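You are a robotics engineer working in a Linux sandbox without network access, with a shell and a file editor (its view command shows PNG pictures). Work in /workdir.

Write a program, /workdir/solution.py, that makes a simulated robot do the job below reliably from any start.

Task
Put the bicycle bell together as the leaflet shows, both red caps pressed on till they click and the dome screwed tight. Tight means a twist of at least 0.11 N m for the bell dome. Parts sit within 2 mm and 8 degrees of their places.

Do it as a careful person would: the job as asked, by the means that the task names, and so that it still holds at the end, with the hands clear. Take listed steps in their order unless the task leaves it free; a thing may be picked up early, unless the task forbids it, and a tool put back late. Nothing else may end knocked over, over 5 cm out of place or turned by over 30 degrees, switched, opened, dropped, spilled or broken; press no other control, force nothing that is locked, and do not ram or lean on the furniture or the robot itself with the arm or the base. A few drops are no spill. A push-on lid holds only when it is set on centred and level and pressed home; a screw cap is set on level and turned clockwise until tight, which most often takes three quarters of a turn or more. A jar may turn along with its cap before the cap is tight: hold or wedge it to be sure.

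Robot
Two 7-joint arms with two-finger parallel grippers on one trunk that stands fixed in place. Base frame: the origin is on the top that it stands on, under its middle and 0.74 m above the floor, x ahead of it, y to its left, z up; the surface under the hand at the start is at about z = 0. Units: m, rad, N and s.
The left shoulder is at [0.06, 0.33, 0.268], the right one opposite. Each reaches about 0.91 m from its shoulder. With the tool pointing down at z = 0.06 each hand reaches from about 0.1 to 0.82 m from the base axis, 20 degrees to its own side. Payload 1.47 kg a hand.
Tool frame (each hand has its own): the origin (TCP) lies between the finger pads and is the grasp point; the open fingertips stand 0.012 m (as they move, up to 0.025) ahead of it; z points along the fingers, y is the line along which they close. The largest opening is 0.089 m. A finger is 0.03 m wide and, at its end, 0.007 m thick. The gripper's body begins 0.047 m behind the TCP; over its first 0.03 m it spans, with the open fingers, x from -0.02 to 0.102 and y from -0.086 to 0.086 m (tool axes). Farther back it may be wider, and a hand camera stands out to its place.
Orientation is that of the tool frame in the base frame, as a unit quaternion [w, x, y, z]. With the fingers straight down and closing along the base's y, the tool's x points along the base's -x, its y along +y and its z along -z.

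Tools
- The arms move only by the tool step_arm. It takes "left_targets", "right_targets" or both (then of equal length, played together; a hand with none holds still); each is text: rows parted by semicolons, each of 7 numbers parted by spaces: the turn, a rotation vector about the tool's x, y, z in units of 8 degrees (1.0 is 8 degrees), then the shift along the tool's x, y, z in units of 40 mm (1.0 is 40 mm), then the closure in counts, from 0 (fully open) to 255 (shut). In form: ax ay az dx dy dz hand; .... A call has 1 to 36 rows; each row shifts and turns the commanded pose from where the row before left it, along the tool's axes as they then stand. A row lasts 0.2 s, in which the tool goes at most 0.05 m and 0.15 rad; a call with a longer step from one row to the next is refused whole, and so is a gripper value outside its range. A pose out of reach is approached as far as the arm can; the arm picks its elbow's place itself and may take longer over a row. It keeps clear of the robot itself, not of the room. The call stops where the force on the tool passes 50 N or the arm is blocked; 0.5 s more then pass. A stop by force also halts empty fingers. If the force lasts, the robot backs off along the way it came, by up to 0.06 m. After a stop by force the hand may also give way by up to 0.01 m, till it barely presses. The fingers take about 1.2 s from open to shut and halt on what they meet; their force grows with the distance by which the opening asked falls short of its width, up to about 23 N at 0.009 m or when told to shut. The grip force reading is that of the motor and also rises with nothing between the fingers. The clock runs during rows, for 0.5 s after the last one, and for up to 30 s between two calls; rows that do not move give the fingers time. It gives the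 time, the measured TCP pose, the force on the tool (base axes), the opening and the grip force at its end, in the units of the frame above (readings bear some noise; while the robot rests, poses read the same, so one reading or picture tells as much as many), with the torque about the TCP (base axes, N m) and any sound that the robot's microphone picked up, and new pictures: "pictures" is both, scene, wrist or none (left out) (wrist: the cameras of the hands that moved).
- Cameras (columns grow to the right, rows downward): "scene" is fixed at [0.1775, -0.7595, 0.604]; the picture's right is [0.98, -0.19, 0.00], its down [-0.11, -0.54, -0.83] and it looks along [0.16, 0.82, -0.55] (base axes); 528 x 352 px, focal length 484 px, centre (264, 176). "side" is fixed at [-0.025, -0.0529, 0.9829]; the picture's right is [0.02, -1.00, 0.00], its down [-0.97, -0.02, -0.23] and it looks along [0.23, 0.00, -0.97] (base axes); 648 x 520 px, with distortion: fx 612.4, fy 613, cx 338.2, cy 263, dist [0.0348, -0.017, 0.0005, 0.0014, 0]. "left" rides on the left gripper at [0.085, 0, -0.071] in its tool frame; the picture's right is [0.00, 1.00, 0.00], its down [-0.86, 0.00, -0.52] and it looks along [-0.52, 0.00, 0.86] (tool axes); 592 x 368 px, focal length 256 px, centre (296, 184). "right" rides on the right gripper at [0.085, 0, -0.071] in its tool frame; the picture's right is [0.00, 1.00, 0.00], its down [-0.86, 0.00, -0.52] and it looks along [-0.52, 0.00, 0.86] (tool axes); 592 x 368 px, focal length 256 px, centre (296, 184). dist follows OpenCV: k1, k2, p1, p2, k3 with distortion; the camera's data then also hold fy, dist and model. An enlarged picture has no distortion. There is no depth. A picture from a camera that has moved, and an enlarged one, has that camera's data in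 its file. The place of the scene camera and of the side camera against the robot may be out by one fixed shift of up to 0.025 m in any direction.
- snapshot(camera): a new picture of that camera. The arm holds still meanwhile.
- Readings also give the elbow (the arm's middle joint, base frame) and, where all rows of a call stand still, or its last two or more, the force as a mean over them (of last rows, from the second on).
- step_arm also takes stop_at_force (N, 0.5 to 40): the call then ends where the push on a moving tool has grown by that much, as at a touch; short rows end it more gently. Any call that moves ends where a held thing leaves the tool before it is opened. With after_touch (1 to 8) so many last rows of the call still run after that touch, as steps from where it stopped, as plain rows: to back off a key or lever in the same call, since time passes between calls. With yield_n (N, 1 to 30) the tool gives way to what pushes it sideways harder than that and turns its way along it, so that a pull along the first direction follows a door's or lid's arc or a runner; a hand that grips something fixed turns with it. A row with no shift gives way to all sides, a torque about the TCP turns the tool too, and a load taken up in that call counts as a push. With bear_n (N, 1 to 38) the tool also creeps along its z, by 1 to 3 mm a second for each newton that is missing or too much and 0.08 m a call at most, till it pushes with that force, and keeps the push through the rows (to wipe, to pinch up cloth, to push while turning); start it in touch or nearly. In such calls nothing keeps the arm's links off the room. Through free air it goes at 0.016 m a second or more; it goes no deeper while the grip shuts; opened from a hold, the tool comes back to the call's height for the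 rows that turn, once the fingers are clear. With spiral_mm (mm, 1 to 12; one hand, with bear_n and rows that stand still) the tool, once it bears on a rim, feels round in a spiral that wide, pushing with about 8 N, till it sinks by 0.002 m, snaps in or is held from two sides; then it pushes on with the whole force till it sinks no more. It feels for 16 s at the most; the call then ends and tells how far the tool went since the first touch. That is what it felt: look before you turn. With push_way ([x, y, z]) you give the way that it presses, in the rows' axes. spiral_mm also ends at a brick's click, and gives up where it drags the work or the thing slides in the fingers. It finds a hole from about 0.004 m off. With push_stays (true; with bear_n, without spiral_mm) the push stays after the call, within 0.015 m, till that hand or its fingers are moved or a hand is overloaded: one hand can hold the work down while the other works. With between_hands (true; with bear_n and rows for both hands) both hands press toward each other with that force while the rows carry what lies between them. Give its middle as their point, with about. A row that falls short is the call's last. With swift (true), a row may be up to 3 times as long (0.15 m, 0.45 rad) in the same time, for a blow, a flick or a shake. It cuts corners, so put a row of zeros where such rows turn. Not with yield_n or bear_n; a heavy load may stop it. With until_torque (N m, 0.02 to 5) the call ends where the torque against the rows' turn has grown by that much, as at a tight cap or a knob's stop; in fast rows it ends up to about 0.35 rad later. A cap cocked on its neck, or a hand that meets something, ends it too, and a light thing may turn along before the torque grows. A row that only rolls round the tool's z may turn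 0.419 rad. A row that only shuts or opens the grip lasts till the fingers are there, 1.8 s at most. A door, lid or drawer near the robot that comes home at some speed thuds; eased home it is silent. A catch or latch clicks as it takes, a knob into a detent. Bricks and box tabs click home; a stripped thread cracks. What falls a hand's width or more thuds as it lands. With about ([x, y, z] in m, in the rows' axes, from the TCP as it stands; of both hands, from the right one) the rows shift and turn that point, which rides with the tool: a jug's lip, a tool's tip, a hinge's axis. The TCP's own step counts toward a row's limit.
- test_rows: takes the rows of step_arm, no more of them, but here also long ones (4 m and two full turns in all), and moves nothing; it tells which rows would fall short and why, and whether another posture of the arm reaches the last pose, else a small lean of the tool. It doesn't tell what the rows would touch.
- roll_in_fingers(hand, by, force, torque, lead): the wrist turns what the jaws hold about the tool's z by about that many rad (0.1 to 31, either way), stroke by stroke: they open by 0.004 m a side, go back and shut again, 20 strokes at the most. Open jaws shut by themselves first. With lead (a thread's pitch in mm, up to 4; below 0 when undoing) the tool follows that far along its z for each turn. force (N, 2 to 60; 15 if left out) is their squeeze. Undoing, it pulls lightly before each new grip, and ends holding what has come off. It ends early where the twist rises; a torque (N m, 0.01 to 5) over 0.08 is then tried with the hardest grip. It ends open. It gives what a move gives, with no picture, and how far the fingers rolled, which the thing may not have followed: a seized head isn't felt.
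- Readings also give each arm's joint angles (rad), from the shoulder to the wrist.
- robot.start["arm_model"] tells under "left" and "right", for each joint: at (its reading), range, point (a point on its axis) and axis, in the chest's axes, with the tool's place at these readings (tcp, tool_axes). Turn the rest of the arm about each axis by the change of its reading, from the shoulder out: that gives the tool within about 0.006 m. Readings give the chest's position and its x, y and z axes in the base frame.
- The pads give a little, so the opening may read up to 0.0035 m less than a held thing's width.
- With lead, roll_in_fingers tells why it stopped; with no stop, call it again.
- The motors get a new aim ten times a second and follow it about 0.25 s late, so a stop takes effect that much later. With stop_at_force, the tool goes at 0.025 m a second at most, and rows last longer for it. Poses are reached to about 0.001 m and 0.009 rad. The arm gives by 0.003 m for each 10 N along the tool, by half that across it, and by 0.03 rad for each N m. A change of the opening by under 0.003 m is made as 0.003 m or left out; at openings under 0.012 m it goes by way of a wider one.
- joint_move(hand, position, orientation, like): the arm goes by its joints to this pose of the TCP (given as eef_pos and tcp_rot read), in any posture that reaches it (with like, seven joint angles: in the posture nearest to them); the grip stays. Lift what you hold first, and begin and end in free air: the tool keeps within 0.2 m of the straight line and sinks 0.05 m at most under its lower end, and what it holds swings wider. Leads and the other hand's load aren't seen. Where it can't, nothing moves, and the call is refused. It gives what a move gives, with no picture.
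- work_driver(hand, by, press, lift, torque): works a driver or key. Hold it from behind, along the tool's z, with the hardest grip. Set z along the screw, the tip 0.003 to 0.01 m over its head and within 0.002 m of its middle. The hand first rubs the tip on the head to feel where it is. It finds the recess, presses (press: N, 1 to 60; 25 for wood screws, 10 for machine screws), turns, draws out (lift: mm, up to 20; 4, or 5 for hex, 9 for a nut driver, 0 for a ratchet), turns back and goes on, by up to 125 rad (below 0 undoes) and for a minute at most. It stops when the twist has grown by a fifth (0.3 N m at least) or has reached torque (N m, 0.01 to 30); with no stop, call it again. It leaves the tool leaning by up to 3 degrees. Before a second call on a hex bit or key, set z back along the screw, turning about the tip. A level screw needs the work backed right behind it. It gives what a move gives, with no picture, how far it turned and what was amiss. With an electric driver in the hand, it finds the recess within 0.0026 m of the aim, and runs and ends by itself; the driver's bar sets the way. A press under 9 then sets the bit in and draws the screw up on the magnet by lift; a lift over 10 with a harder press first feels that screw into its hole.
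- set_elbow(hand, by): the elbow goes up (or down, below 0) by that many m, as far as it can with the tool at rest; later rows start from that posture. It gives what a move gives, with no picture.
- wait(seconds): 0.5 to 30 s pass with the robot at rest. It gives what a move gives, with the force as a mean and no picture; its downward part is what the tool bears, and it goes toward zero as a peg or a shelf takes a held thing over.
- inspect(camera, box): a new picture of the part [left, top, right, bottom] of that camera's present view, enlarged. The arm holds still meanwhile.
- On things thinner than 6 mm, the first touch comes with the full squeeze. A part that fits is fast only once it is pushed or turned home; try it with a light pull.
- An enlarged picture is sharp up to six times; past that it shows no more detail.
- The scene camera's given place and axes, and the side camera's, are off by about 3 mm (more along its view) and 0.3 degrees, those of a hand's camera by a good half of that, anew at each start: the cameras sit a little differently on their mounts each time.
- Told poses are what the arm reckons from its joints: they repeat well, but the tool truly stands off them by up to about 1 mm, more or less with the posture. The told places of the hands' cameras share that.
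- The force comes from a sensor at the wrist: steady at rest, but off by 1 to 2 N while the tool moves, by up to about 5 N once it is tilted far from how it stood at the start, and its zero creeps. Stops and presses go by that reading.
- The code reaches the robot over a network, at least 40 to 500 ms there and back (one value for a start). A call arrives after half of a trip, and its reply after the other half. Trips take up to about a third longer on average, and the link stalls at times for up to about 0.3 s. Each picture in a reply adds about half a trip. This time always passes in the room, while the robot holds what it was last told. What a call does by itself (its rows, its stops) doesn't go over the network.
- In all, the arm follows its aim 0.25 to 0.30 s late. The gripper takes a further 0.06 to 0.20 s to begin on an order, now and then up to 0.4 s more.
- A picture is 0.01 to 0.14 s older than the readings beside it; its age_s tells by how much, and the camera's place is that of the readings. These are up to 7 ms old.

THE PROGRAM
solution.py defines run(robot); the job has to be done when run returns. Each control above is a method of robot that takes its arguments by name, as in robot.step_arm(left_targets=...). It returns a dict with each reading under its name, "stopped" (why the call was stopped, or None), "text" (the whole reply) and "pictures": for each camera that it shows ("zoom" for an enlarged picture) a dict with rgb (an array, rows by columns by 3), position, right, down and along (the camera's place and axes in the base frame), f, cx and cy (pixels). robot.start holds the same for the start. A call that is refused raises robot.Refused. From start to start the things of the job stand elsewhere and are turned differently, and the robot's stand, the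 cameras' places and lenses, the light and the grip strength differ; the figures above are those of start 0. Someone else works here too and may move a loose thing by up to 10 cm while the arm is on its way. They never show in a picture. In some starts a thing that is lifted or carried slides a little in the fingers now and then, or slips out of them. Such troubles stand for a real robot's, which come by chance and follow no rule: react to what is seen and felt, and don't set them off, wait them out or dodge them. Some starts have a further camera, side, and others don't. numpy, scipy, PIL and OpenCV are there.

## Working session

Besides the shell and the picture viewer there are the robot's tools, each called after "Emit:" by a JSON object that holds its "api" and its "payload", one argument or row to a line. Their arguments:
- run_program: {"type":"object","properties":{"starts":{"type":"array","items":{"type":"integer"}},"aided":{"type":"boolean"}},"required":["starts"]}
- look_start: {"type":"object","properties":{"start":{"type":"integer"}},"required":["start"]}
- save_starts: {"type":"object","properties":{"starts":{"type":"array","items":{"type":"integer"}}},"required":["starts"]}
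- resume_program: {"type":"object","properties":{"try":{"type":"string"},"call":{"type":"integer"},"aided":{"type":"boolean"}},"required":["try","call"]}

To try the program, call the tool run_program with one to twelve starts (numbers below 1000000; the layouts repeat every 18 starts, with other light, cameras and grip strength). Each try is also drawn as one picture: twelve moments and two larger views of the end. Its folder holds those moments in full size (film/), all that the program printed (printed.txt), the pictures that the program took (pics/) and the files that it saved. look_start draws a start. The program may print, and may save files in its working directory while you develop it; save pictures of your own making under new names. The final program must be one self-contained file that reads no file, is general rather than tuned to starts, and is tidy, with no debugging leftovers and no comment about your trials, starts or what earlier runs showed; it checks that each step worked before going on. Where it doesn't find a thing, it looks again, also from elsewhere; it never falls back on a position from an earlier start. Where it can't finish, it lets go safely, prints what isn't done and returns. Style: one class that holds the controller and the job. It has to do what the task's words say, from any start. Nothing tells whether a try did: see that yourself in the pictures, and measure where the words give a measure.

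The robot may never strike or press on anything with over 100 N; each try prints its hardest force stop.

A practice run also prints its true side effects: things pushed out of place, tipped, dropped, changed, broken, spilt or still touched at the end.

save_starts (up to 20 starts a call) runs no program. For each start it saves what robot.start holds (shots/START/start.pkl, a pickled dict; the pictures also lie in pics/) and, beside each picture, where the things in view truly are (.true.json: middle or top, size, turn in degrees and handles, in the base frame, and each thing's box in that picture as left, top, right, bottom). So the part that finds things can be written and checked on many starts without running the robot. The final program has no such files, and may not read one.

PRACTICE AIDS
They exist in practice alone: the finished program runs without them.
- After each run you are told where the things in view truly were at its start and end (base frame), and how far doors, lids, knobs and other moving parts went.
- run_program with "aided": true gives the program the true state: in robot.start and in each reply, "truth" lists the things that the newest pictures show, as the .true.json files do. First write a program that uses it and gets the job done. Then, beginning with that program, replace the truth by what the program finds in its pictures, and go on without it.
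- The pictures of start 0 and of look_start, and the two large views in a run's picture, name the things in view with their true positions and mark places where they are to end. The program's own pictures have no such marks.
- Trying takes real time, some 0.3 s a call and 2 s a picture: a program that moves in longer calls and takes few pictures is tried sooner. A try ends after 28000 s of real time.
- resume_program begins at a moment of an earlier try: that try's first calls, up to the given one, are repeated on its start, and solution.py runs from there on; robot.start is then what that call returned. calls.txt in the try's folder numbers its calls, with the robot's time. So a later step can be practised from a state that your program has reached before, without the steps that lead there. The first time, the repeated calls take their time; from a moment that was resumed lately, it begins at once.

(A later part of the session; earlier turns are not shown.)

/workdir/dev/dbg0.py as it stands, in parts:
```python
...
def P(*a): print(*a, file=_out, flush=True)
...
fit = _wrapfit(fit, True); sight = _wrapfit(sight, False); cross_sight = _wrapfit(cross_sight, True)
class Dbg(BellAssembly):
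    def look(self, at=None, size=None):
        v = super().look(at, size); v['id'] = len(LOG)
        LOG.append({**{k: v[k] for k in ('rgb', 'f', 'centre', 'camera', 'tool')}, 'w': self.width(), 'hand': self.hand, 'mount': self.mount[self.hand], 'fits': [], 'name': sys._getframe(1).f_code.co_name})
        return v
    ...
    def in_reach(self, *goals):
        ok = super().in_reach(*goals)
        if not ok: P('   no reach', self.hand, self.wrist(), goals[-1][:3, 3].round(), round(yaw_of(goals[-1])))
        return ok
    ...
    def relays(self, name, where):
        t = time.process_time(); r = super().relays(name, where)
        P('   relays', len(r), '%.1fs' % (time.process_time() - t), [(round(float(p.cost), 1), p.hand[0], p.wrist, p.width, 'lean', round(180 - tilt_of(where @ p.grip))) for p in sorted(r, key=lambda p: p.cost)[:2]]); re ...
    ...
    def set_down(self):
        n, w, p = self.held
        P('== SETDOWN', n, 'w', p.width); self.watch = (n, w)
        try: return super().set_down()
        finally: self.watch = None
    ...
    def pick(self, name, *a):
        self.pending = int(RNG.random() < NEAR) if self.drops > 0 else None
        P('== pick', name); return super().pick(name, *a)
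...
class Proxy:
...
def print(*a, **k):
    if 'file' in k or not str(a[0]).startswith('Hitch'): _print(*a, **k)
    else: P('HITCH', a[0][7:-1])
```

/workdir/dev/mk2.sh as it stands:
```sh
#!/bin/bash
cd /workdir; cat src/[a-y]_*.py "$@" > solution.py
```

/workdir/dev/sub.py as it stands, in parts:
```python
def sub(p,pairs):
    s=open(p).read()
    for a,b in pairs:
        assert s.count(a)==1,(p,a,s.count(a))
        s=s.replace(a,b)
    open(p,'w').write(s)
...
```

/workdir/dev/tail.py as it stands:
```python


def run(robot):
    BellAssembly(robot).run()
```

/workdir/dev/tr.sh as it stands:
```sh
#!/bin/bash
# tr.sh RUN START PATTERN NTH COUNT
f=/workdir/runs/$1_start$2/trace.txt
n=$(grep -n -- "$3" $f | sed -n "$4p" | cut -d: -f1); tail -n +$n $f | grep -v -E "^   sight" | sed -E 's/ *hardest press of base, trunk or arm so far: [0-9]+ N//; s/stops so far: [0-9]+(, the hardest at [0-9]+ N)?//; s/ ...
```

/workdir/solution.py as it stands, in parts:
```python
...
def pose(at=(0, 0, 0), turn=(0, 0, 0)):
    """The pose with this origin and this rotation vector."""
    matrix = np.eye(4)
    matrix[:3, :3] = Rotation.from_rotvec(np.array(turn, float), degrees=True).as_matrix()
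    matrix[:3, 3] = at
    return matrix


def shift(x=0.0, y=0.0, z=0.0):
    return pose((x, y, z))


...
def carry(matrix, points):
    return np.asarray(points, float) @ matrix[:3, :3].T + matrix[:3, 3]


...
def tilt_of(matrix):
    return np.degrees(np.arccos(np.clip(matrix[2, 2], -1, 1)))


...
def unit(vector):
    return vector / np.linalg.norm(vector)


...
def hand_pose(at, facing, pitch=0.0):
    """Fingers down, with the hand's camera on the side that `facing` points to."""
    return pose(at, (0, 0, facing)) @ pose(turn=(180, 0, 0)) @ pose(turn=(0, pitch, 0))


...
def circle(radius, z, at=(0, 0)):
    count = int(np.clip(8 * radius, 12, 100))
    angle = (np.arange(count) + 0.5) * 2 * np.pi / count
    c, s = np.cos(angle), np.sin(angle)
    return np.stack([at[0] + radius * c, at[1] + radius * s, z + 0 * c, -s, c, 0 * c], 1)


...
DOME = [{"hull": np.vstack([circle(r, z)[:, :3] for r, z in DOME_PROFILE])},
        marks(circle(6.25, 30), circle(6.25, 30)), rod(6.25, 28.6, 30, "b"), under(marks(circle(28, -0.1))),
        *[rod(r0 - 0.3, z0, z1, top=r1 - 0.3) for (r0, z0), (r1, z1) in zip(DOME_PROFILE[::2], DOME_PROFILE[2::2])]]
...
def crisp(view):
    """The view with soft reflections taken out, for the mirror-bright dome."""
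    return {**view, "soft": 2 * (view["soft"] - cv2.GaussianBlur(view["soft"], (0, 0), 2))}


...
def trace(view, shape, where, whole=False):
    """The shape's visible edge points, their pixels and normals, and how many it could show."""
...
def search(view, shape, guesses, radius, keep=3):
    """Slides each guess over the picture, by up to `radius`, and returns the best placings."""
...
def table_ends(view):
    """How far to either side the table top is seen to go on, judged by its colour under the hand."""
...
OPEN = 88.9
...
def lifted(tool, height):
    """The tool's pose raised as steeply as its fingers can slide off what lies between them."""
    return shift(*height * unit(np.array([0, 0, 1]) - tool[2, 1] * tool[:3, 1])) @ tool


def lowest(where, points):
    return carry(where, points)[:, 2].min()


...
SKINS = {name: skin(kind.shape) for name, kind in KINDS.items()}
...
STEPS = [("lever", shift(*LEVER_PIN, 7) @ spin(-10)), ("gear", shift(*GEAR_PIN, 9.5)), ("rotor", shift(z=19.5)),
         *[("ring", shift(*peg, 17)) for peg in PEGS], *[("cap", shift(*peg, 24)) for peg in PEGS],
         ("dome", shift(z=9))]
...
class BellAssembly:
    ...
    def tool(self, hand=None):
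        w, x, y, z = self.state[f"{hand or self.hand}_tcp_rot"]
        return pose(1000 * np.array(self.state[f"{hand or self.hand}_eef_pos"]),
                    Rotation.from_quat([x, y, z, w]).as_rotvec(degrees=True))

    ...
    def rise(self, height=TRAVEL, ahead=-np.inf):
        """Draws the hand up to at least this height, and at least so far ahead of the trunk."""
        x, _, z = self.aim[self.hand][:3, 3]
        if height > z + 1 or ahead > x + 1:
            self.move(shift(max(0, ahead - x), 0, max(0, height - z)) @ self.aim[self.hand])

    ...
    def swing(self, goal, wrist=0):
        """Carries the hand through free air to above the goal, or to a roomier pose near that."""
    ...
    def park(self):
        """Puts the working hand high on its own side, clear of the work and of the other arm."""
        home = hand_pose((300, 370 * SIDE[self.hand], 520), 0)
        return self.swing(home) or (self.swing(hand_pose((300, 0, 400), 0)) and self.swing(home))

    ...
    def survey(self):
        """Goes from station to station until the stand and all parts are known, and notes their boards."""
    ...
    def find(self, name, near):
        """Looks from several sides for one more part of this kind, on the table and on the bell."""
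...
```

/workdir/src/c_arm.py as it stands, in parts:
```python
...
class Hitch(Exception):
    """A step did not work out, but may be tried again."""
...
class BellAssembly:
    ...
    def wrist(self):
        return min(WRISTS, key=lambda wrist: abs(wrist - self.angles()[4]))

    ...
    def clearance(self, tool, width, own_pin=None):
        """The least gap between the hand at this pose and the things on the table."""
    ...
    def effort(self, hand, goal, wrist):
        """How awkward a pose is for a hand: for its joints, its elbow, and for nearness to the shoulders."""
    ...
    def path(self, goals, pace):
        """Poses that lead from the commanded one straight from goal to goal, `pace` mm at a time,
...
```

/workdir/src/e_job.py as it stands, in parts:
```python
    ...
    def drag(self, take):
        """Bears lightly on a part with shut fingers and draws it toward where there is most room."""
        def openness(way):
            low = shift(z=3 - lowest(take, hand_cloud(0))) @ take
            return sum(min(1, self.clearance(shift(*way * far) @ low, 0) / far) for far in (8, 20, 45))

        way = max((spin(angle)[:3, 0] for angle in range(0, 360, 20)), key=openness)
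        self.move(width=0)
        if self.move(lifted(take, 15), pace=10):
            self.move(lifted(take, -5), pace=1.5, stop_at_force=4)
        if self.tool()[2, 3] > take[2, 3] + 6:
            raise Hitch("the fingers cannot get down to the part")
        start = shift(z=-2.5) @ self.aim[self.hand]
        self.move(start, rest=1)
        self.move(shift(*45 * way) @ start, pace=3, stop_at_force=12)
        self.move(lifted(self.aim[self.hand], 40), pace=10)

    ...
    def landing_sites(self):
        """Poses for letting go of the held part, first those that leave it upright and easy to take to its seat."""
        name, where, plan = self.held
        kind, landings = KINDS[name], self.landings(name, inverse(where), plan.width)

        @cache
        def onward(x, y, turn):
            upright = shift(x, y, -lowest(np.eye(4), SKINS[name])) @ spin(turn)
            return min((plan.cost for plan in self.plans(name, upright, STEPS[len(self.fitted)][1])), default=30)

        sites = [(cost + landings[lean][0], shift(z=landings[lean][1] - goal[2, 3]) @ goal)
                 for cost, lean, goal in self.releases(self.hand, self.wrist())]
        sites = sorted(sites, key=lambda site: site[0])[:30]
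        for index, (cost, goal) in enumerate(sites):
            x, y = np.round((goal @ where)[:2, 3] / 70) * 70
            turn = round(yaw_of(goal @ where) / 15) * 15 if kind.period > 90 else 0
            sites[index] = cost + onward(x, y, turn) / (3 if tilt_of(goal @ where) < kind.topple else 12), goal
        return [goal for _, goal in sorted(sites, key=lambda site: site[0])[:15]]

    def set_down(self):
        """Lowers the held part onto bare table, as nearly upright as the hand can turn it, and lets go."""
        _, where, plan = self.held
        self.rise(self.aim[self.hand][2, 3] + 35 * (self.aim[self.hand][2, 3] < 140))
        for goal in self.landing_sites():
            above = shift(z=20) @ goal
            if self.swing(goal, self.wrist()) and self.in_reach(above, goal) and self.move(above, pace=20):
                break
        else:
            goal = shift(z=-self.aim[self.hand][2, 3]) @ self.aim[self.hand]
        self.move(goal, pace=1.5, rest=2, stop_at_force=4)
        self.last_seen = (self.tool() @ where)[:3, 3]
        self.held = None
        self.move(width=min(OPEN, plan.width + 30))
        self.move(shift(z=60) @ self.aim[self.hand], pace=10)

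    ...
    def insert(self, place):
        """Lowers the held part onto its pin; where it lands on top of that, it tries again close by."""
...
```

```bash
cd /workdir; cat > dev/x_flip.py <<'E'

class Flip(Dbg):
    shots = []
    def move(self, *goals, **k):
        if getattr(self, 'watch', None) and not goals and 'width' in k:
            n, w = self.watch; T = self.tool() @ w
            v = crisp(self.look(carry(T, (0, 0, 15)), 90))
            gs = [T @ pose(turn=T[:3, :3].T @ v['tool'][:3, 1] * t) for t in range(-40, 41, 8)]
            W, q = max((fit([v], DOME, s, (3, 3, 3, 8, 8, .1)) for s in search(v, DOME, gs, 10, 6)), key=lambda r: r[1])
            print('before release: reckoned %.0f seen %.0f q %.2f low %.0f' % (tilt_of(T), tilt_of(W), q, lowest(W, SKINS['dome'])))
            im = v['rgb'].copy()
            for X, c in ((T, (255, 0, 0)), (W, (0, 255, 0))):
                for u in trace(v, DOME, X)[1]: cv2.circle(im, (int(u[0]), int(u[1])), 1, c, -1)
            self.shots.append(im)
        return super().move(*goals, **k)
def run(robot):
    global RNG
    RNG = np.random.default_rng(1)
    b = Flip(Proxy(robot)); b.drops = 0; seat = STEPS[-1][1]
    try:
        for b.hand in ("right", "left"):
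            b.rise(400); b.park(); b.table += table_ends(b.look())
        b.survey(); b.last_seen = b.known['dome'][0][:3, 3]
        b.plans = lambda *a: []
        b.relays = lambda n, w: [p for p in Flip.relays(b, n, w) if abs(180 - tilt_of(w @ p.grip) - 45) < 1 and p.wrist == 0 and p.hand == 'left']
        b.pick('dome', seat); del b.plans, b.relays
        for f in (0, -45, 45, -90, 90):
            g = hand_pose((290, 380, 50), f, -40)
            if b.swing(g) and b.in_reach(g) and b.move(g, pace=20): break
        b.held = None; b.move(width=88); b.rise(); b.last_seen = g[:3, 3]
        for _ in range(4):
            b.find('dome', b.last_seen); t = tilt_of(b.known['dome'][0]); print('lies at tilt', round(t))
            if t < 30: break
            try: b.pick('dome', seat); b.set_down()
            except Hitch as h: print('H', h)
            b.setbacks = Counter({'x': 1})
        b.park()
    except Exception:
        P(traceback.format_exc()); print(traceback.format_exc().splitlines()[-1])
    if b.shots: cv2.imwrite('release.png', np.hstack(b.shots[:3])[..., ::-1])
E
dev/mk2.sh dev/dbg0.py dev/x_flip.py; python -m py_compile solution.py
```

```text
(no output)
```

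Emit:
{"api": "run_program", "payload": {
  "starts": [610]
}}

```text
start 610: the program ran to its end; ended at 246 s after 91 calls; force stops 0; side effects: none; picture: runs/051_start610/film.png
truly, at the start (base frame, m): thumb lever middle [0.327, 0.109, 0.027], turned -95.0 degrees; white gear middle [0.266, 0.116, 0.025], turned -95.0 degrees; yellow striker rotor middle [0.218, 0.12, 0.029], turned -95.0 degrees; brass striker ring middle [0.176, -0.172, 0.024], turned -104.0 degrees; brass striker ring middle [0.163, -0.222, 0.024], turned -104.0 degrees; red peg cap middle [0.131, -0.16, 0.024], turned -104.0 degrees; red peg cap middle [0.119, -0.211, 0.024], turned -104.0 degrees; bell dome middle [0.329, 0.002, 0.015], turned -153.0 degrees; rusty sprocket middle [0.293, -0.372, 0.026], turned -90.0 degrees; bell leaflet middle [0.53, -0.029, 0.133], turned -93.0 degrees; black sprocket middle [0.217, -0.336, 0.026], turned -90.0 degrees; red knurled ring middle [0.293, -0.452, 0.026], turned -90.0 degrees; sprocket board middle [0.255, -0.412, 0.014], turned -90.0 degrees; gold sprocket middle [0.217, -0.412, 0.026], turned -90.0 degrees; gear board middle [0.278, 0.115, 0.014], turned -95.0 degrees; dome board middle [0.185, -0.201, 0.013], turned -104.0 degrees
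truly, at the end (base frame, m): thumb lever middle [0.327, 0.109, 0.027], turned -95.0 degrees; white gear middle [0.266, 0.116, 0.025], turned -95.0 degrees; yellow striker rotor middle [0.218, 0.12, 0.029], turned -95.0 degrees; brass striker ring middle [0.176, -0.172, 0.024], turned -104.0 degrees; brass striker ring middle [0.163, -0.222, 0.024], turned -104.0 degrees; red peg cap middle [0.131, -0.16, 0.024], turned -104.0 degrees; red peg cap middle [0.119, -0.211, 0.024], turned -104.0 degrees; bell dome middle [0.193, 0.371, 0.015], turned -59.0 degrees
lies at tilt 176
H the dome has slipped out of the fingers
lies at tilt 1
```

```bash
cd /workdir; dev/tr.sh 051 610 "== pick dome" 2 24 "EXAMINE.*none" | cut -c1-170 | tail -18
```

```text
 cross_sight dome v[24, 25] at [301.51 374.85 28.96] yaw -16.6 tilt 178.9 q 0.88 d [-1.88 -1.11 2.21 -0. 3.27 -0. ]
151 move l [292.2 354.3 72.4] -105 err [-0.2 0.3 0.4] F [0.7 0.5 0.2] w 67.3 
157 move l [294.1 353.7 37.5] -105 err [-0.3 0.1 0.1] F [0.9 0.5 0.2] w 67.3 
159 move l [294.1 353.7 37.5] -104 err [-0.5 0. -0.2] F [-2.1 1.1 -2.5] w 57.3 
161 move l [294.1 353.7 37.5] -104 err [-0.4 -0.1 -0.2] F [-1.9 0.9 -2.6] w 57.3 
164 move l [292.8 354.1 60.5] -105 err [0.1 0.3 0.1] F [1.4 0.4 0. ] w 57.3 
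166 move l [349.1 320.9 145. ] -108 err [0. -0.6 -0.3] F [1.3 0.5 0.2] w 57.3 
== SETDOWN dome w 58
199 move l [348.7 321. 150.3] -108 err [0.1 0. 0.1] F [1.1 0.5 -0. ] w 0.0 
200 move l [348.7 321. 190. ] -108 err [-0.3 0.3 -0.1] F [0.7 0. -0.2] w 0.0 
202 swing l [340. 363.7 320. ] 0 err [0.1 0. -0.7] F [-0.4 0.2 0.3] w 0.0 [-5 -50 -2 145 0 74 -6] 
209 swing l [340. 263.7 320. ] -0 err [-0.6 0.6 -0.3] F [-0.1 -0. 0.3] w 0.0 [10 -49 4 144 0 73 13] 
220 swing l [340. 363.7 320. ] 0 err [0.3 -0.4 0. ] F [0.1 -0.2 0.5] w 0.0 [-5 -50 -2 145 0 73 -7] 
222 swing l [340. 163.7 320. ] -0 err [-0.3 0.7 -0.2] F [0.1 0.2 0.3] w 0.0 [22 -39 10 138 0 70 30] 
232 swing l [340. 263.7 320. ] -0 err [-0.5 -0.4 -0.5] F [0.1 0.3 0.3] w 0.0 [10 -49 4 144 0 73 13] 
235 swing l [340. 63.7 320. ] -0 err [0.2 1.2 -0.2] F [0.4 -0.2 0.2] w 0.0 [25 -26 19 128 0 68 43] 
237 move l [340. 63.7 320. ] -0 err [0.5 -0. -0. ] F [-0.1 -0. 0.4] w 0.0 
238 swing l [340. 231. 320.] -0 err [-0.3 -0.2 0. ] F [-0.2 0.2 0.3] w 0.0 [16 -46 5 143 0 72 20] 
```

Emit:
{"api": "run_program", "payload": {
  "starts": [603,609]
}}

```text
start 603: the program ran to its end; ended at 199 s after 86 calls; force stops 0; side effects: none; picture: runs/052_start603/film.png
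truly, at the start (base frame, m): thumb lever middle [0.267, 0.194, 0.027], turned -108.0 degrees; white gear middle [0.209, 0.214, 0.025], turned -108.0 degrees; yellow striker rotor middle [0.164, 0.229, 0.029], turned -108.0 degrees; brass striker ring middle [0.224, -0.082, 0.024], turned -86.0 degrees; brass striker ring middle [0.228, -0.133, 0.024], turned -86.0 degrees; red peg cap middle [0.179, -0.085, 0.024], turned -86.0 degrees; red peg cap middle [0.182, -0.137, 0.024], turned -86.0 degrees; bell dome middle [0.308, 0.013, 0.015], turned -158.0 degrees; bell leaflet middle [0.51, 0.048, 0.133], turned -79.0 degrees; dome board middle [0.242, -0.106, 0.013], turned -86.0 degrees; rusty sprocket middle [0.293, -0.272, 0.026], turned -90.0 degrees; black sprocket middle [0.217, -0.236, 0.026], turned -90.0 degrees; gear board middle [0.221, 0.211, 0.014], turned -108.0 degrees; gold sprocket middle [0.217, -0.312, 0.026], turned -90.0 degrees; sprocket board middle [0.255, -0.312, 0.014], turned -90.0 degrees; red knurled ring middle [0.293, -0.352, 0.026], turned -90.0 degrees
truly, at the end (base frame, m): thumb lever middle [0.267, 0.194, 0.027], turned -108.0 degrees; white gear middle [0.209, 0.214, 0.025], turned -108.0 degrees; yellow striker rotor middle [0.164, 0.229, 0.029], turned -108.0 degrees; brass striker ring middle [0.224, -0.082, 0.024], turned -86.0 degrees; brass striker ring middle [0.228, -0.133, 0.024], turned -86.0 degrees; red peg cap middle [0.179, -0.085, 0.024], turned -86.0 degrees; red peg cap middle [0.182, -0.137, 0.024], turned -86.0 degrees; bell dome middle [0.296, 0.415, 0.015], turned 5.0 degrees
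lies at tilt 167
before release: reckoned 56 seen 62 q 0.70 low -2
lies at tilt 1

start 609: the program ran to its end; ended at 530 s after 167 calls; force stops 0; side effects: none; picture: runs/052_start609/film.png
truly, at the start (base frame, m): thumb lever middle [0.284, 0.18, 0.027], turned -84.0 degrees; white gear middle [0.222, 0.177, 0.025], turned -84.0 degrees; yellow striker rotor middle [0.175, 0.172, 0.029], turned -84.0 degrees; brass striker ring middle [0.287, -0.102, 0.024], turned -91.0 degrees; brass striker ring middle [0.286, -0.154, 0.024], turned -91.0 degrees; red peg cap middle [0.241, -0.101, 0.024], turned -91.0 degrees; red peg cap middle [0.24, -0.153, 0.024], turned -91.0 degrees; bell dome middle [0.39, -0.021, 0.015], turned 170.0 degrees; bell leaflet middle [0.548, 0.017, 0.133], turned -92.0 degrees; gear board middle [0.234, 0.178, 0.014], turned -84.0 degrees; dome board middle [0.302, -0.129, 0.013], turned -91.0 degrees; rusty sprocket middle [0.293, -0.272, 0.026], turned -90.0 degrees; black sprocket middle [0.217, -0.236, 0.026], turned -90.0 degrees; red knurled ring middle [0.293, -0.352, 0.026], turned -90.0 degrees; gold sprocket middle [0.217, -0.312, 0.026], turned -90.0 degrees; sprocket board middle [0.255, -0.312, 0.014], turned -90.0 degrees
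truly, at the end (base frame, m): thumb lever middle [0.284, 0.18, 0.027], turned -84.0 degrees; white gear middle [0.223, 0.176, 0.025], turned -85.0 degrees; yellow striker rotor middle [0.175, 0.172, 0.029], turned -85.0 degrees; brass striker ring middle [0.287, -0.102, 0.024], turned -91.0 degrees; brass striker ring middle [0.286, -0.154, 0.024], turned -91.0 degrees; red peg cap middle [0.241, -0.101, 0.024], turned -91.0 degrees; red peg cap middle [0.24, -0.153, 0.024], turned -91.0 degrees; bell dome middle [0.35, 0.344, 0.015], turned 142.0 degrees; gear board middle [0.235, 0.177, 0.014], turned -85.0 degrees
lies at tilt 170
before release: reckoned 59 seen 64 q 0.85 low 3
lies at tilt 176
before release: reckoned 55 seen 55 q 0.80 low 5
lies at tilt 174
before release: reckoned 56 seen 54 q 0.80 low 6
lies at tilt 176
before release: reckoned 56 seen 56 q 0.81 low 4
```

```bash
cd /workdir; cp src_v10/e_job.py src/e_job.py; cp src_v10/c_arm.py src/c_arm.py; cat > /tmp/ed.py <<'E'
import sys; sys.path.insert(0,'dev')
from sub import sub, between
sub('src/e_job.py',[
('''        self.move(lifted(take, 15), pace=10)
        self.move(lifted(take, -5), pace=1.5, stop_at_force=4)
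''','''        if self.move(lifted(take, 15), pace=10):
            self.move(lifted(take, -5), pace=1.5, stop_at_force=4)
        if self.tool()[2, 3] > take[2, 3] + 6:
            raise Hitch("the fingers cannot get down to the part")
''')])
import shutil; shutil.copytree('src','src_v11',dirs_exist_ok=True)
sub('src/e_job.py',[
('''        _, where, plan = self.held
''','''        name, where, plan = self.held
'''),
('''        self.last_seen = (self.tool() @ where)[:3, 3]
        self.held = None
''','''        part = self.tool() @ where
        self.held, self.last_seen = None, part[:3, 3]
        if name == "dome" and 45 < tilt_of(part) < 90:
            self.tip_upright(part)
'''),
('''    def set_down(self):''','''    def tip_upright(self, dome):
        """Lets go of a dome that stands on edge while drawing it the way it has to fall, so that it trips."""
        goal = shift(*-90 * unit(dome[:2, 2])) @ self.aim[self.hand]
        if self.effort(self.hand, goal, self.wrist()) < 12 and self.clearance(goal, OPEN) > 10:
            self.move(goal, width=OPEN)

    def set_down(self):'''),
])
E
python /tmp/ed.py; sed -i "s/if getattr(self, 'watch', None) and not goals and 'width' in k:/if getattr(self, 'watch', None) and self.width() < 70 and 'width' in k:/; s/print('before release: reckoned/print('moving' if goals else 'still', 'reckoned/" dev/x_flip.py; dev/mk2.sh dev/dbg0.py dev/x_flip.py; python -m py_compile solution.py
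```

```text
(no output)
```

Emit:
{"api": "run_program", "payload": {
  "starts": [609,610]
}}

```text
start 609: the program ran to its end; ended at 318 s after 115 calls; force stops 0; side effects: none; picture: runs/053_start609/film.png
truly, at the start (base frame, m): thumb lever middle [0.284, 0.18, 0.027], turned -84.0 degrees; white gear middle [0.222, 0.177, 0.025], turned -84.0 degrees; yellow striker rotor middle [0.175, 0.172, 0.029], turned -84.0 degrees; brass striker ring middle [0.287, -0.102, 0.024], turned -91.0 degrees; brass striker ring middle [0.286, -0.154, 0.024], turned -91.0 degrees; red peg cap middle [0.241, -0.101, 0.024], turned -91.0 degrees; red peg cap middle [0.24, -0.153, 0.024], turned -91.0 degrees; bell dome middle [0.39, -0.021, 0.015], turned 170.0 degrees; bell leaflet middle [0.548, 0.017, 0.133], turned -92.0 degrees; gear board middle [0.234, 0.178, 0.014], turned -84.0 degrees; dome board middle [0.302, -0.129, 0.013], turned -91.0 degrees; rusty sprocket middle [0.293, -0.272, 0.026], turned -90.0 degrees; black sprocket middle [0.217, -0.236, 0.026], turned -90.0 degrees; red knurled ring middle [0.293, -0.352, 0.026], turned -90.0 degrees; gold sprocket middle [0.217, -0.312, 0.026], turned -90.0 degrees; sprocket board middle [0.255, -0.312, 0.014], turned -90.0 degrees
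truly, at the end (base frame, m): thumb lever middle [0.284, 0.18, 0.027], turned -84.0 degrees; white gear middle [0.222, 0.177, 0.025], turned -84.0 degrees; yellow striker rotor middle [0.175, 0.172, 0.029], turned -84.0 degrees; brass striker ring middle [0.287, -0.102, 0.024], turned -91.0 degrees; brass striker ring middle [0.286, -0.154, 0.024], turned -91.0 degrees; red peg cap middle [0.241, -0.101, 0.024], turned -91.0 degrees; red peg cap middle [0.24, -0.153, 0.024], turned -91.0 degrees; bell dome middle [0.314, 0.401, 0.015], turned -150.0 degrees
lies at tilt 177
still reckoned 62 seen 69 q 0.73 low -2
lies at tilt 165
still reckoned 58 seen 58 q 0.90 low -1
lies at tilt 1

start 610: the program ran to its end; ended at 626 s after 215 calls; force stops 0; side effects: none; picture: runs/053_start610/film.png
truly, at the start (base frame, m): thumb lever middle [0.327, 0.109, 0.027], turned -95.0 degrees; white gear middle [0.266, 0.116, 0.025], turned -95.0 degrees; yellow striker rotor middle [0.218, 0.12, 0.029], turned -95.0 degrees; brass striker ring middle [0.176, -0.172, 0.024], turned -104.0 degrees; brass striker ring middle [0.163, -0.222, 0.024], turned -104.0 degrees; red peg cap middle [0.131, -0.16, 0.024], turned -104.0 degrees; red peg cap middle [0.119, -0.211, 0.024], turned -104.0 degrees; bell dome middle [0.329, 0.002, 0.015], turned -153.0 degrees; rusty sprocket middle [0.293, -0.372, 0.026], turned -90.0 degrees; bell leaflet middle [0.53, -0.029, 0.133], turned -93.0 degrees; black sprocket middle [0.217, -0.336, 0.026], turned -90.0 degrees; red knurled ring middle [0.293, -0.452, 0.026], turned -90.0 degrees; sprocket board middle [0.255, -0.412, 0.014], turned -90.0 degrees; gold sprocket middle [0.217, -0.412, 0.026],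 turned -90.0 degrees; gear board middle [0.278, 0.115, 0.014], turned -95.0 degrees; dome board middle [0.185, -0.201, 0.013], turned -104.0 degrees
truly, at the end (base frame, m): thumb lever middle [0.327, 0.109, 0.027], turned -95.0 degrees; white gear middle [0.266, 0.116, 0.025], turned -95.0 degrees; yellow striker rotor middle [0.218, 0.12, 0.029], turned -95.0 degrees; brass striker ring middle [0.176, -0.172, 0.024], turned -104.0 degrees; brass striker ring middle [0.163, -0.222, 0.024], turned -104.0 degrees; red peg cap middle [0.131, -0.16, 0.024], turned -104.0 degrees; red peg cap middle [0.119, -0.211, 0.024], turned -104.0 degrees; bell dome middle [0.229, 0.468, 0.015], turned -35.0 degrees
lies at tilt 176
still reckoned 66 seen 65 q 0.84 low -0
lies at tilt 178
moving reckoned 87 seen 65 q 0.68 low 8
lies at tilt 177
still reckoned 65 seen 65 q 0.87 low -0
lies at tilt 174
moving reckoned 80 seen 78 q 0.68 low 4
```

```bash
cd /workdir; cp src_v11/*.py src/; diff -rq src src_v10; dev/mk2.sh dev/tail.py; python -m py_compile solution.py && echo ok; awk 'length>120' solution.py | wc -l; grep -c "tip_upright\|pickle\|open(" solution.py; cp solution.py dev/clean_v6.py
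```

```text
Files src/e_job.py and src_v10/e_job.py differ
ok
0
0
```

Emit:
{"api": "run_program", "payload": {
  "starts": [901,902,903,904,905,906,907,908,910,913,914,917]
}}

```text
start 901: the program ran to its end; ended at 665 s after 418 calls; force stops 0; side effects: none; picture: runs/054_start901/film.png
truly, at the start (base frame, m): thumb lever middle [0.272, 0.14, 0.027], turned -72.0 degrees; white gear middle [0.212, 0.123, 0.025], turned -72.0 degrees; yellow striker rotor middle [0.167, 0.108, 0.029], turned -72.0 degrees; brass striker ring middle [0.219, -0.181, 0.024], turned -99.0 degrees; brass striker ring middle [0.211, -0.233, 0.024], turned -99.0 degrees; red peg cap middle [0.174, -0.174, 0.024], turned -99.0 degrees; red peg cap middle [0.165, -0.225, 0.024], turned -99.0 degrees; bell dome middle [0.13, -0.027, 0.015], turned 137.0 degrees; bell leaflet middle [0.533, 0.044, 0.133], turned -99.0 degrees; cassette leaflet middle [0.504, -0.62, 0.133], turned -90.0 degrees; rusty sprocket middle [0.293, -0.372, 0.026], turned -90.0 degrees; red knurled ring middle [0.293, -0.452, 0.026], turned -90.0 degrees; gear board middle [0.224, 0.127, 0.014], turned -72.0 degrees; sprocket board middle [0.255, -0.412, 0.014], turned -90.0 degrees; black sprocket middle [0.217, -0.336, 0.026], turned -90.0 degrees; dome board middle [0.231, -0.209, 0.013], turned -99.0 degrees
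truly, at the end (base frame, m): thumb lever middle [0.212, -0.064, 0.079], turned -90.0 degrees; white gear middle [0.235, -0.074, 0.077], turned -179.0 degrees; yellow striker rotor middle [0.235, -0.06, 0.084], turned 88.0 degrees; brass striker ring middle [0.236, -0.045, 0.087], turned -99.0 degrees; brass striker ring middle [0.235, -0.075, 0.087], turned -77.0 degrees; red peg cap middle [0.235, -0.044, 0.093], turned 71.0 degrees; red peg cap middle [0.234, -0.075, 0.093], turned -52.0 degrees; bell dome middle [0.235, -0.06, 0.094], turned -144.0 degrees
The bell is put together.

start 902: the program ran to its end; ended at 680 s after 396 calls; force stops 0; side effects: none; picture: runs/054_start902/film.png
truly, at the start (base frame, m): thumb lever middle [0.232, 0.093, 0.027], turned -98.0 degrees; white gear middle [0.172, 0.104, 0.025], turned -98.0 degrees; yellow striker rotor middle [0.124, 0.111, 0.029], turned -98.0 degrees; brass striker ring middle [0.285, -0.182, 0.024], turned -87.0 degrees; brass striker ring middle [0.287, -0.234, 0.024], turned -87.0 degrees; red peg cap middle [0.239, -0.184, 0.024], turned -87.0 degrees; red peg cap middle [0.241, -0.236, 0.024], turned -87.0 degrees; bell dome middle [0.068, -0.106, 0.015], turned 142.0 degrees; rusty sprocket middle [0.293, -0.372, 0.026], turned -90.0 degrees; red knurled ring middle [0.293, -0.452, 0.026], turned -90.0 degrees; cassette leaflet middle [0.504, -0.62, 0.133], turned -90.0 degrees; bell leaflet middle [0.537, -0.086, 0.133], turned -81.0 degrees; sprocket board middle [0.255, -0.412, 0.014], turned -90.0 degrees; gold sprocket middle [0.217, -0.412, 0.026], turned -90.0 degrees; black sprocket middle [0.217, -0.336, 0.026], turned -90.0 degrees; new silver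 sprocket middle [0.217, -0.488, 0.026], turned -90.0 degrees
truly, at the end (base frame, m): thumb lever middle [0.212, -0.064, 0.079], turned -93.0 degrees; white gear middle [0.235, -0.074, 0.077], turned -146.0 degrees; yellow striker rotor middle [0.235, -0.06, 0.084], turned -92.0 degrees; brass striker ring middle [0.236, -0.044, 0.087], turned -43.0 degrees; brass striker ring middle [0.234, -0.076, 0.087], turned -21.0 degrees; red peg cap middle [0.236, -0.044, 0.093], turned -111.0 degrees; red peg cap middle [0.234, -0.075, 0.093], turned 175.0 degrees; bell dome middle [0.235, -0.06, 0.094], turned -144.0 degrees
The bell is put together.

start 903: the program ran to its end; ended at 701 s after 449 calls; force stops 0; side effects: none; picture: runs/054_start903/film.png
truly, at the start (base frame, m): thumb lever middle [0.272, 0.092, 0.027], turned -114.0 degrees; white gear middle [0.217, 0.119, 0.025], turned -114.0 degrees; yellow striker rotor middle [0.173, 0.139, 0.029], turned -114.0 degrees; brass striker ring middle [0.254, -0.167, 0.024], turned -83.0 degrees; brass striker ring middle [0.26, -0.219, 0.024], turned -83.0 degrees; red peg cap middle [0.208, -0.173, 0.024], turned -83.0 degrees; red peg cap middle [0.215, -0.225, 0.024], turned -83.0 degrees; bell dome middle [0.105, -0.103, 0.015], turned 58.0 degrees; bell leaflet middle [0.529, -0.141, 0.133], turned -102.0 degrees; gear board middle [0.228, 0.114, 0.014], turned -114.0 degrees; rusty sprocket middle [0.293, -0.372, 0.026], turned -90.0 degrees; dome board middle [0.273, -0.191, 0.013], turned -83.0 degrees; black sprocket middle [0.217, -0.336, 0.026], turned -90.0 degrees; red knurled ring middle [0.293, -0.452, 0.026], turned -90.0 degrees; gold sprocket middle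 [0.217, -0.412, 0.026], turned -90.0 degrees; sprocket board middle [0.255, -0.412, 0.014], turned -90.0 degrees
truly, at the end (base frame, m): thumb lever middle [0.212, -0.064, 0.079], turned -90.0 degrees; white gear middle [0.235, -0.074, 0.077], turned -145.0 degrees; yellow striker rotor middle [0.235, -0.06, 0.084], turned -89.0 degrees; brass striker ring middle [0.236, -0.045, 0.087], turned -38.0 degrees; brass striker ring middle [0.236, -0.074, 0.087], turned -105.0 degrees; red peg cap middle [0.235, -0.044, 0.093], turned -102.0 degrees; red peg cap middle [0.235, -0.075, 0.093], turned -30.0 degrees; bell dome middle [0.235, -0.06, 0.094], turned 114.0 degrees
The bell is put together.

start 904: the program ran to its end; ended at 791 s after 443 calls; force stops 0; side effects: none; picture: runs/054_start904/film.png
truly, at the start (base frame, m): thumb lever middle [0.237, 0.083, 0.027], turned -94.0 degrees; white gear middle [0.176, 0.089, 0.025], turned -94.0 degrees; yellow striker rotor middle [0.128, 0.092, 0.029], turned -94.0 degrees; brass striker ring middle [0.163, -0.169, 0.024], turned -92.0 degrees; brass striker ring middle [0.161, -0.221, 0.024], turned -92.0 degrees; red peg cap middle [0.117, -0.168, 0.024], turned -92.0 degrees; red peg cap middle [0.115, -0.22, 0.024], turned -92.0 degrees; bell dome middle [0.254, -0.249, 0.022], turned -96.0 degrees; bell leaflet middle [0.506, 0.016, 0.133], turned -92.0 degrees; cassette leaflet middle [0.504, -0.62, 0.133], turned -90.0 degrees; rusty sprocket middle [0.293, -0.372, 0.026], turned -90.0 degrees; sprocket board middle [0.255, -0.412, 0.014], turned -90.0 degrees; gold sprocket middle [0.217, -0.412, 0.026], turned -90.0 degrees; gear board middle [0.188, 0.088,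 0.014], turned -94.0 degrees; black sprocket middle [0.217, -0.336, 0.026], turned -90.0 degrees
truly, at the end (base frame, m): thumb lever middle [0.213, -0.064, 0.079], turned -90.0 degrees; white gear middle [0.235, -0.074, 0.077], turned -162.0 degrees; yellow striker rotor middle [0.235, -0.06, 0.084], turned -91.0 degrees; brass striker ring middle [0.236, -0.043, 0.087], turned 158.0 degrees; brass striker ring middle [0.235, -0.074, 0.087], turned -66.0 degrees; red peg cap middle [0.235, -0.044, 0.093], turned 102.0 degrees; red peg cap middle [0.235, -0.075, 0.093], turned -68.0 degrees; bell dome middle [0.235, -0.06, 0.094], turned -36.0 degrees
Hitch: the dome has slipped out of the fingers.
The bell is put together.

start 905: the program ran to its end; ended at 742 s after 451 calls; force stops 0; side effects: none; picture: runs/054_start905/film.png
truly, at the start (base frame, m): thumb lever middle [0.245, 0.079, 0.027], turned -101.0 degrees; white gear middle [0.185, 0.094, 0.025], turned -101.0 degrees; yellow striker rotor middle [0.138, 0.103, 0.029], turned -101.0 degrees; brass striker ring middle [0.224, -0.183, 0.024], turned -92.0 degrees; brass striker ring middle [0.222, -0.234, 0.024], turned -92.0 degrees; red peg cap middle [0.178, -0.181, 0.024], turned -92.0 degrees; red peg cap middle [0.176, -0.233, 0.024], turned -92.0 degrees; bell dome middle [0.35, 0.013, 0.015], turned -156.0 degrees; bell leaflet middle [0.536, -0.159, 0.133], turned -90.0 degrees; rusty sprocket middle [0.293, -0.372, 0.026], turned -90.0 degrees; red knurled ring middle [0.293, -0.452, 0.026], turned -90.0 degrees; gold sprocket middle [0.217, -0.412, 0.026], turned -90.0 degrees; black sprocket middle [0.217, -0.336, 0.026], turned -90.0 degrees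; sprocket board middle [0.255, -0.412, 0.014], turned -90.0 degrees; gear board middle [0.197, 0.091, 0.014], turned -101.0 degrees; new silver sprocket middle [0.217, -0.488, 0.026], turned -90.0 degrees
truly, at the end (base frame, m): thumb lever middle [0.212, -0.064, 0.079], turned -90.0 degrees; white gear middle [0.235, -0.074, 0.077], turned -146.0 degrees; yellow striker rotor middle [0.235, -0.06, 0.084], turned -90.0 degrees; brass striker ring middle [0.235, -0.044, 0.087], turned -93.0 degrees; brass striker ring middle [0.235, -0.075, 0.087], turned 8.0 degrees; red peg cap middle [0.235, -0.044, 0.093], turned 152.0 degrees; red peg cap middle [0.235, -0.075, 0.093], turned -44.0 degrees; bell dome middle [0.235, -0.06, 0.094], turned 161.0 degrees
The bell is put together.

start 906: the program ran to its end; ended at 846 s after 459 calls; force stops 0; side effects: none; picture: runs/054_start906/film.png
truly, at the start (base frame, m): thumb lever middle [0.22, 0.178, 0.027], turned -67.0 degrees; white gear middle [0.162, 0.155, 0.025], turned -67.0 degrees; yellow striker rotor middle [0.118, 0.136, 0.029], turned -67.0 degrees; brass striker ring middle [0.212, -0.09, 0.024], turned -95.0 degrees; brass striker ring middle [0.207, -0.141, 0.024], turned -95.0 degrees; red peg cap middle [0.166, -0.085, 0.024], turned -95.0 degrees; red peg cap middle [0.162, -0.137, 0.024], turned -95.0 degrees; bell dome middle [0.327, 0.011, 0.015], turned 28.0 degrees; bell leaflet middle [0.515, -0.049, 0.133], turned -83.0 degrees; rusty sprocket middle [0.293, -0.272, 0.026], turned -90.0 degrees; black sprocket middle [0.217, -0.236, 0.026], turned -90.0 degrees; dome board middle [0.226, -0.117, 0.013], turned -95.0 degrees; red knurled ring middle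 [0.293, -0.352, 0.026], turned -90.0 degrees; gold sprocket middle [0.217, -0.312, 0.026], turned -90.0 degrees; gear board middle [0.173, 0.16, 0.014], turned -67.0 degrees; sprocket board middle [0.255, -0.312, 0.014], turned -90.0 degrees
truly, at the end (base frame, m): thumb lever middle [0.213, 0.036, 0.079], turned -88.0 degrees; white gear middle [0.235, 0.026, 0.077], turned -146.0 degrees; yellow striker rotor middle [0.235, 0.04, 0.084], turned -91.0 degrees; brass striker ring middle [0.235, 0.055, 0.087], turned -90.0 degrees; brass striker ring middle [0.235, 0.025, 0.087], turned -122.0 degrees; red peg cap middle [0.235, 0.056, 0.093], turned -111.0 degrees; red peg cap middle [0.235, 0.025, 0.093], turned -168.0 degrees; bell dome middle [0.235, 0.04, 0.094], turned 84.0 degrees
Hitch: the rotor has slipped out of the fingers.
The bell is put together.

start 907: the program ran to its end; ended at 692 s after 425 calls; force stops 0; side effects: none; picture: runs/054_start907/film.png
truly, at the start (base frame, m): thumb lever middle [0.291, 0.131, 0.027], turned -69.0 degrees; white gear middle [0.233, 0.111, 0.025], turned -69.0 degrees; yellow striker rotor middle [0.188, 0.094, 0.029], turned -69.0 degrees; brass striker ring middle [0.248, -0.193, 0.024], turned -93.0 degrees; brass striker ring middle [0.246, -0.245, 0.024], turned -93.0 degrees; red peg cap middle [0.202, -0.191, 0.024], turned -93.0 degrees; red peg cap middle [0.2, -0.243, 0.024], turned -93.0 degrees; bell dome middle [0.081, -0.164, 0.015], turned -27.0 degrees; bell leaflet middle [0.515, 0.009, 0.133], turned -101.0 degrees; gear board middle [0.244, 0.116, 0.014], turned -69.0 degrees; dome board middle [0.263, -0.22, 0.013], turned -93.0 degrees; rusty sprocket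 middle [0.293, -0.372, 0.026], turned -90.0 degrees; black sprocket middle [0.217, -0.336, 0.026], turned -90.0 degrees; gold sprocket middle [0.217, -0.412, 0.026], turned -90.0 degrees; red knurled ring middle [0.293, -0.452, 0.026], turned -90.0 degrees; sprocket board middle [0.255, -0.412, 0.014], turned -90.0 degrees
truly, at the end (base frame, m): thumb lever middle [0.212, -0.064, 0.079], turned -90.0 degrees; white gear middle [0.235, -0.074, 0.077], turned -180.0 degrees; yellow striker rotor middle [0.235, -0.06, 0.084], turned -92.0 degrees; brass striker ring middle [0.237, -0.044, 0.087], turned -60.0 degrees; brass striker ring middle [0.235, -0.075, 0.087], turned 167.0 degrees; red peg cap middle [0.236, -0.044, 0.093], turned -113.0 degrees; red peg cap middle [0.234, -0.075, 0.093], turned -45.0 degrees; bell dome middle [0.235, -0.06, 0.094], turned -96.0 degrees
The bell is put together.

start 908: the program ran to its end; ended at 753 s after 403 calls; force stops 0; side effects: none; picture: runs/054_start908/film.png
truly, at the start (base frame, m): thumb lever middle [0.272, 0.08, 0.027], turned -105.0 degrees; white gear middle [0.214, 0.098, 0.025], turned -105.0 degrees; yellow striker rotor middle [0.167, 0.111, 0.029], turned -105.0 degrees; brass striker ring middle [0.255, -0.161, 0.024], turned -67.0 degrees; brass striker ring middle [0.276, -0.209, 0.024], turned -67.0 degrees; red peg cap middle [0.213, -0.179, 0.024], turned -67.0 degrees; red peg cap middle [0.233, -0.227, 0.024], turned -67.0 degrees; bell dome middle [0.066, -0.088, 0.015], turned -78.0 degrees; bell leaflet middle [0.545, 0.011, 0.133], turned -79.0 degrees; rusty sprocket middle [0.293, -0.372, 0.026], turned -90.0 degrees; gear board middle [0.225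, 0.095, 0.014], turned -105.0 degrees; black sprocket middle [0.217, -0.336, 0.026], turned -90.0 degrees; red knurled ring middle [0.293, -0.452, 0.026], turned -90.0 degrees; gold sprocket middle [0.217, -0.412, 0.026], turned -90.0 degrees; dome board middle [0.28, -0.179, 0.013], turned -67.0 degrees; sprocket board middle [0.255, -0.412, 0.014], turned -90.0 degrees
truly, at the end (base frame, m): thumb lever middle [0.212, -0.064, 0.079], turned -89.0 degrees; white gear middle [0.235, -0.074, 0.077], turned -145.0 degrees; yellow striker rotor middle [0.235, -0.06, 0.084], turned -90.0 degrees; brass striker ring middle [0.235, -0.044, 0.087], turned 7.0 degrees; brass striker ring middle [0.235, -0.075, 0.087], turned -19.0 degrees; red peg cap middle [0.235, -0.044, 0.093], turned -92.0 degrees; red peg cap middle [0.235, -0.075, 0.093], turned -165.0 degrees; bell dome middle [0.235, -0.06, 0.094], turned -168.0 degrees
The bell is put together.

start 910: the program ran to its end; ended at 910 s after 476 calls; force stops 0; side effects: none; picture: runs/054_start910/film.png
truly, at the start (base frame, m): thumb lever middle [0.25, 0.61, 0.027], turned -78.0 degrees; white gear middle [0.189, 0.599, 0.025], turned -78.0 degrees; yellow striker rotor middle [0.142, 0.59, 0.029], turned -78.0 degrees; brass striker ring middle [0.28, 0.309, 0.024], turned -84.0 degrees; brass striker ring middle [0.286, 0.258, 0.024], turned -84.0 degrees; red peg cap middle [0.234, 0.305, 0.024], turned -84.0 degrees; red peg cap middle [0.24, 0.253, 0.024], turned -84.0 degrees; bell dome middle [0.358, 0.358, 0.021], turned -138.0 degrees; cassette leaflet middle [0.504, -0.12, 0.133], turned -90.0 degrees; red knurled ring middle [0.293, 0.048, 0.026], turned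 -90.0 degrees; gear board middle [0.201, 0.602, 0.014], turned -78.0 degrees; rusty sprocket middle [0.293, 0.128, 0.026], turned -90.0 degrees; sprocket board middle [0.255, 0.088, 0.014], turned -90.0 degrees; gold sprocket middle [0.217, 0.088, 0.026], turned -90.0 degrees
truly, at the end (base frame, m): thumb lever middle [0.212, 0.436, 0.079], turned -91.0 degrees; white gear middle [0.235, 0.426, 0.077], turned -179.0 degrees; yellow striker rotor middle [0.235, 0.44, 0.084], turned -90.0 degrees; brass striker ring middle [0.235, 0.455, 0.087], turned 15.0 degrees; brass striker ring middle [0.235, 0.425, 0.087], turned -156.0 degrees; red peg cap middle [0.235, 0.425, 0.093], turned 33.0 degrees; bell dome middle [0.235, 0.44, 0.094], turned 88.0 degrees
Hitch: the dome is no longer where it was.
The bell is put together.

start 913: the program ran to its end; ended at 1449 s after 639 calls; force stops 0; side effects: none; picture: runs/054_start913/film.png
truly, at the start (base frame, m): thumb lever middle [0.292, 0.657, 0.027], turned -71.0 degrees; white gear middle [0.233, 0.639, 0.025], turned -71.0 degrees; yellow striker rotor middle [0.188, 0.624, 0.029], turned -71.0 degrees; brass striker ring middle [0.27, 0.359, 0.024], turned -84.0 degrees; brass striker ring middle [0.275, 0.308, 0.024], turned -84.0 degrees; red peg cap middle [0.224, 0.354, 0.024], turned -84.0 degrees; red peg cap middle [0.23, 0.303, 0.024], turned -84.0 degrees; bell dome middle [0.13, 0.456, 0.015], turned -179.0 degrees; red knurled ring middle [0.293, 0.098, 0.026], turned -90.0 degrees; cassette leaflet middle [0.504, -0.07, 0.133], turned -90.0 degrees; new silver sprocket middle [0.217, 0.062, 0.026], turned -90.0 degrees; rusty sprocket middle [0.293, 0.178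, 0.026], turned -90.0 degrees; gold sprocket middle [0.217, 0.138, 0.026], turned -90.0 degrees; sprocket board middle [0.255, 0.138, 0.014], turned -90.0 degrees; black sprocket middle [0.217, 0.214, 0.026], turned -90.0 degrees; gear board middle [0.245, 0.643, 0.014], turned -71.0 degrees
truly, at the end (base frame, m): thumb lever middle [0.212, 0.486, 0.079], turned -90.0 degrees; brass striker ring middle [0.236, 0.505, 0.087], turned -17.0 degrees; brass striker ring middle [0.235, 0.476, 0.087], turned 20.0 degrees; red peg cap middle [0.235, 0.506, 0.093], turned 66.0 degrees; bell dome middle [0.235, 0.49, 0.097], turned 68.0 degrees
Hitch: the gear has slipped out of the fingers.
Hitch: the dome is no longer where it was.
Hitch: the dome does not get tight.
Hitch: the dome has slipped out of the fingers.
Hitch: the dome does not come free.
Hitch: the dome does not show in the fingers.
Hitch: the dome does not show in the fingers.
Stopped: the dome is not to be seen where a hand can get at it.
Not done: dome.

start 914: the program ran to its end; ended at 745 s after 452 calls; force stops 0; side effects: none; picture: runs/054_start914/film.png
truly, at the start (base frame, m): thumb lever middle [0.238, 0.603, 0.027], turned -121.0 degrees; white gear middle [0.186, 0.636, 0.025], turned -121.0 degrees; yellow striker rotor middle [0.145, 0.66, 0.029], turned -121.0 degrees; brass striker ring middle [0.267, 0.331, 0.024], turned -75.0 degrees; brass striker ring middle [0.281, 0.281, 0.024], turned -75.0 degrees; red peg cap middle [0.223, 0.319, 0.024], turned -75.0 degrees; red peg cap middle [0.236, 0.269, 0.024], turned -75.0 degrees; bell dome middle [0.144, 0.46, 0.015], turned 98.0 degrees; red knurled ring middle [0.293, 0.048, 0.026], turned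 -90.0 degrees; rusty sprocket middle [0.293, 0.128, 0.026], turned -90.0 degrees; gold sprocket middle [0.217, 0.088, 0.026], turned -90.0 degrees; new silver sprocket middle [0.217, 0.012, 0.026], turned -90.0 degrees; gear board middle [0.196, 0.63, 0.014], turned -121.0 degrees; sprocket board middle [0.255, 0.088, 0.014], turned -90.0 degrees; black sprocket middle [0.217, 0.164, 0.026], turned -90.0 degrees; cassette leaflet middle [0.504, -0.12, 0.133], turned -90.0 degrees
truly, at the end (base frame, m): thumb lever middle [0.212, 0.436, 0.079], turned -88.0 degrees; white gear middle [0.235, 0.426, 0.077], turned -162.0 degrees; yellow striker rotor middle [0.235, 0.44, 0.084], turned -92.0 degrees; brass striker ring middle [0.236, 0.456, 0.087], turned -99.0 degrees; brass striker ring middle [0.234, 0.425, 0.087], turned -7.0 degrees; red peg cap middle [0.234, 0.425, 0.093], turned 92.0 degrees; bell dome middle [0.235, 0.44, 0.094], turned 10.0 degrees
Hitch: the fingers cannot get round the dome.
The bell is put together.

start 917: the program ran to its end; ended at 707 s after 401 calls; force stops 0; side effects: none; picture: runs/054_start917/film.png
truly, at the start (base frame, m): thumb lever middle [0.331, 0.186, 0.027], turned -97.0 degrees; white gear middle [0.27, 0.196, 0.025], turned -97.0 degrees; yellow striker rotor middle [0.222, 0.202, 0.029], turned -97.0 degrees; brass striker ring middle [0.271, -0.088, 0.024], turned -96.0 degrees; brass striker ring middle [0.266, -0.14, 0.024], turned -96.0 degrees; red peg cap middle [0.225, -0.083, 0.024], turned -96.0 degrees; red peg cap middle [0.22, -0.135, 0.024], turned -96.0 degrees; bell dome middle [0.103, 0.024, 0.015], turned 59.0 degrees; bell leaflet middle [0.523, -0.025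, 0.133], turned -88.0 degrees; gear board middle [0.282, 0.194, 0.014], turned -97.0 degrees; dome board middle [0.284, -0.116, 0.013], turned -96.0 degrees; rusty sprocket middle [0.293, -0.272, 0.026], turned -90.0 degrees; black sprocket middle [0.217, -0.236, 0.026], turned -90.0 degrees; red knurled ring middle [0.293, -0.352, 0.026], turned -90.0 degrees; gold sprocket middle [0.217, -0.312, 0.026], turned -90.0 degrees; sprocket board middle [0.255, -0.312, 0.014], turned -90.0 degrees
truly, at the end (base frame, m): thumb lever middle [0.212, 0.036, 0.079], turned -89.0 degrees; white gear middle [0.235, 0.026, 0.077], turned -145.0 degrees; yellow striker rotor middle [0.235, 0.04, 0.084], turned -87.0 degrees; brass striker ring middle [0.234, 0.056, 0.087], turned -48.0 degrees; brass striker ring middle [0.236, 0.025, 0.087], turned -11.0 degrees; red peg cap middle [0.234, 0.056, 0.093], turned -48.0 degrees; red peg cap middle [0.236, 0.025, 0.093], turned -48.0 degrees; bell dome middle [0.235, 0.04, 0.094], turned -147.0 degrees
The bell is put together.
```

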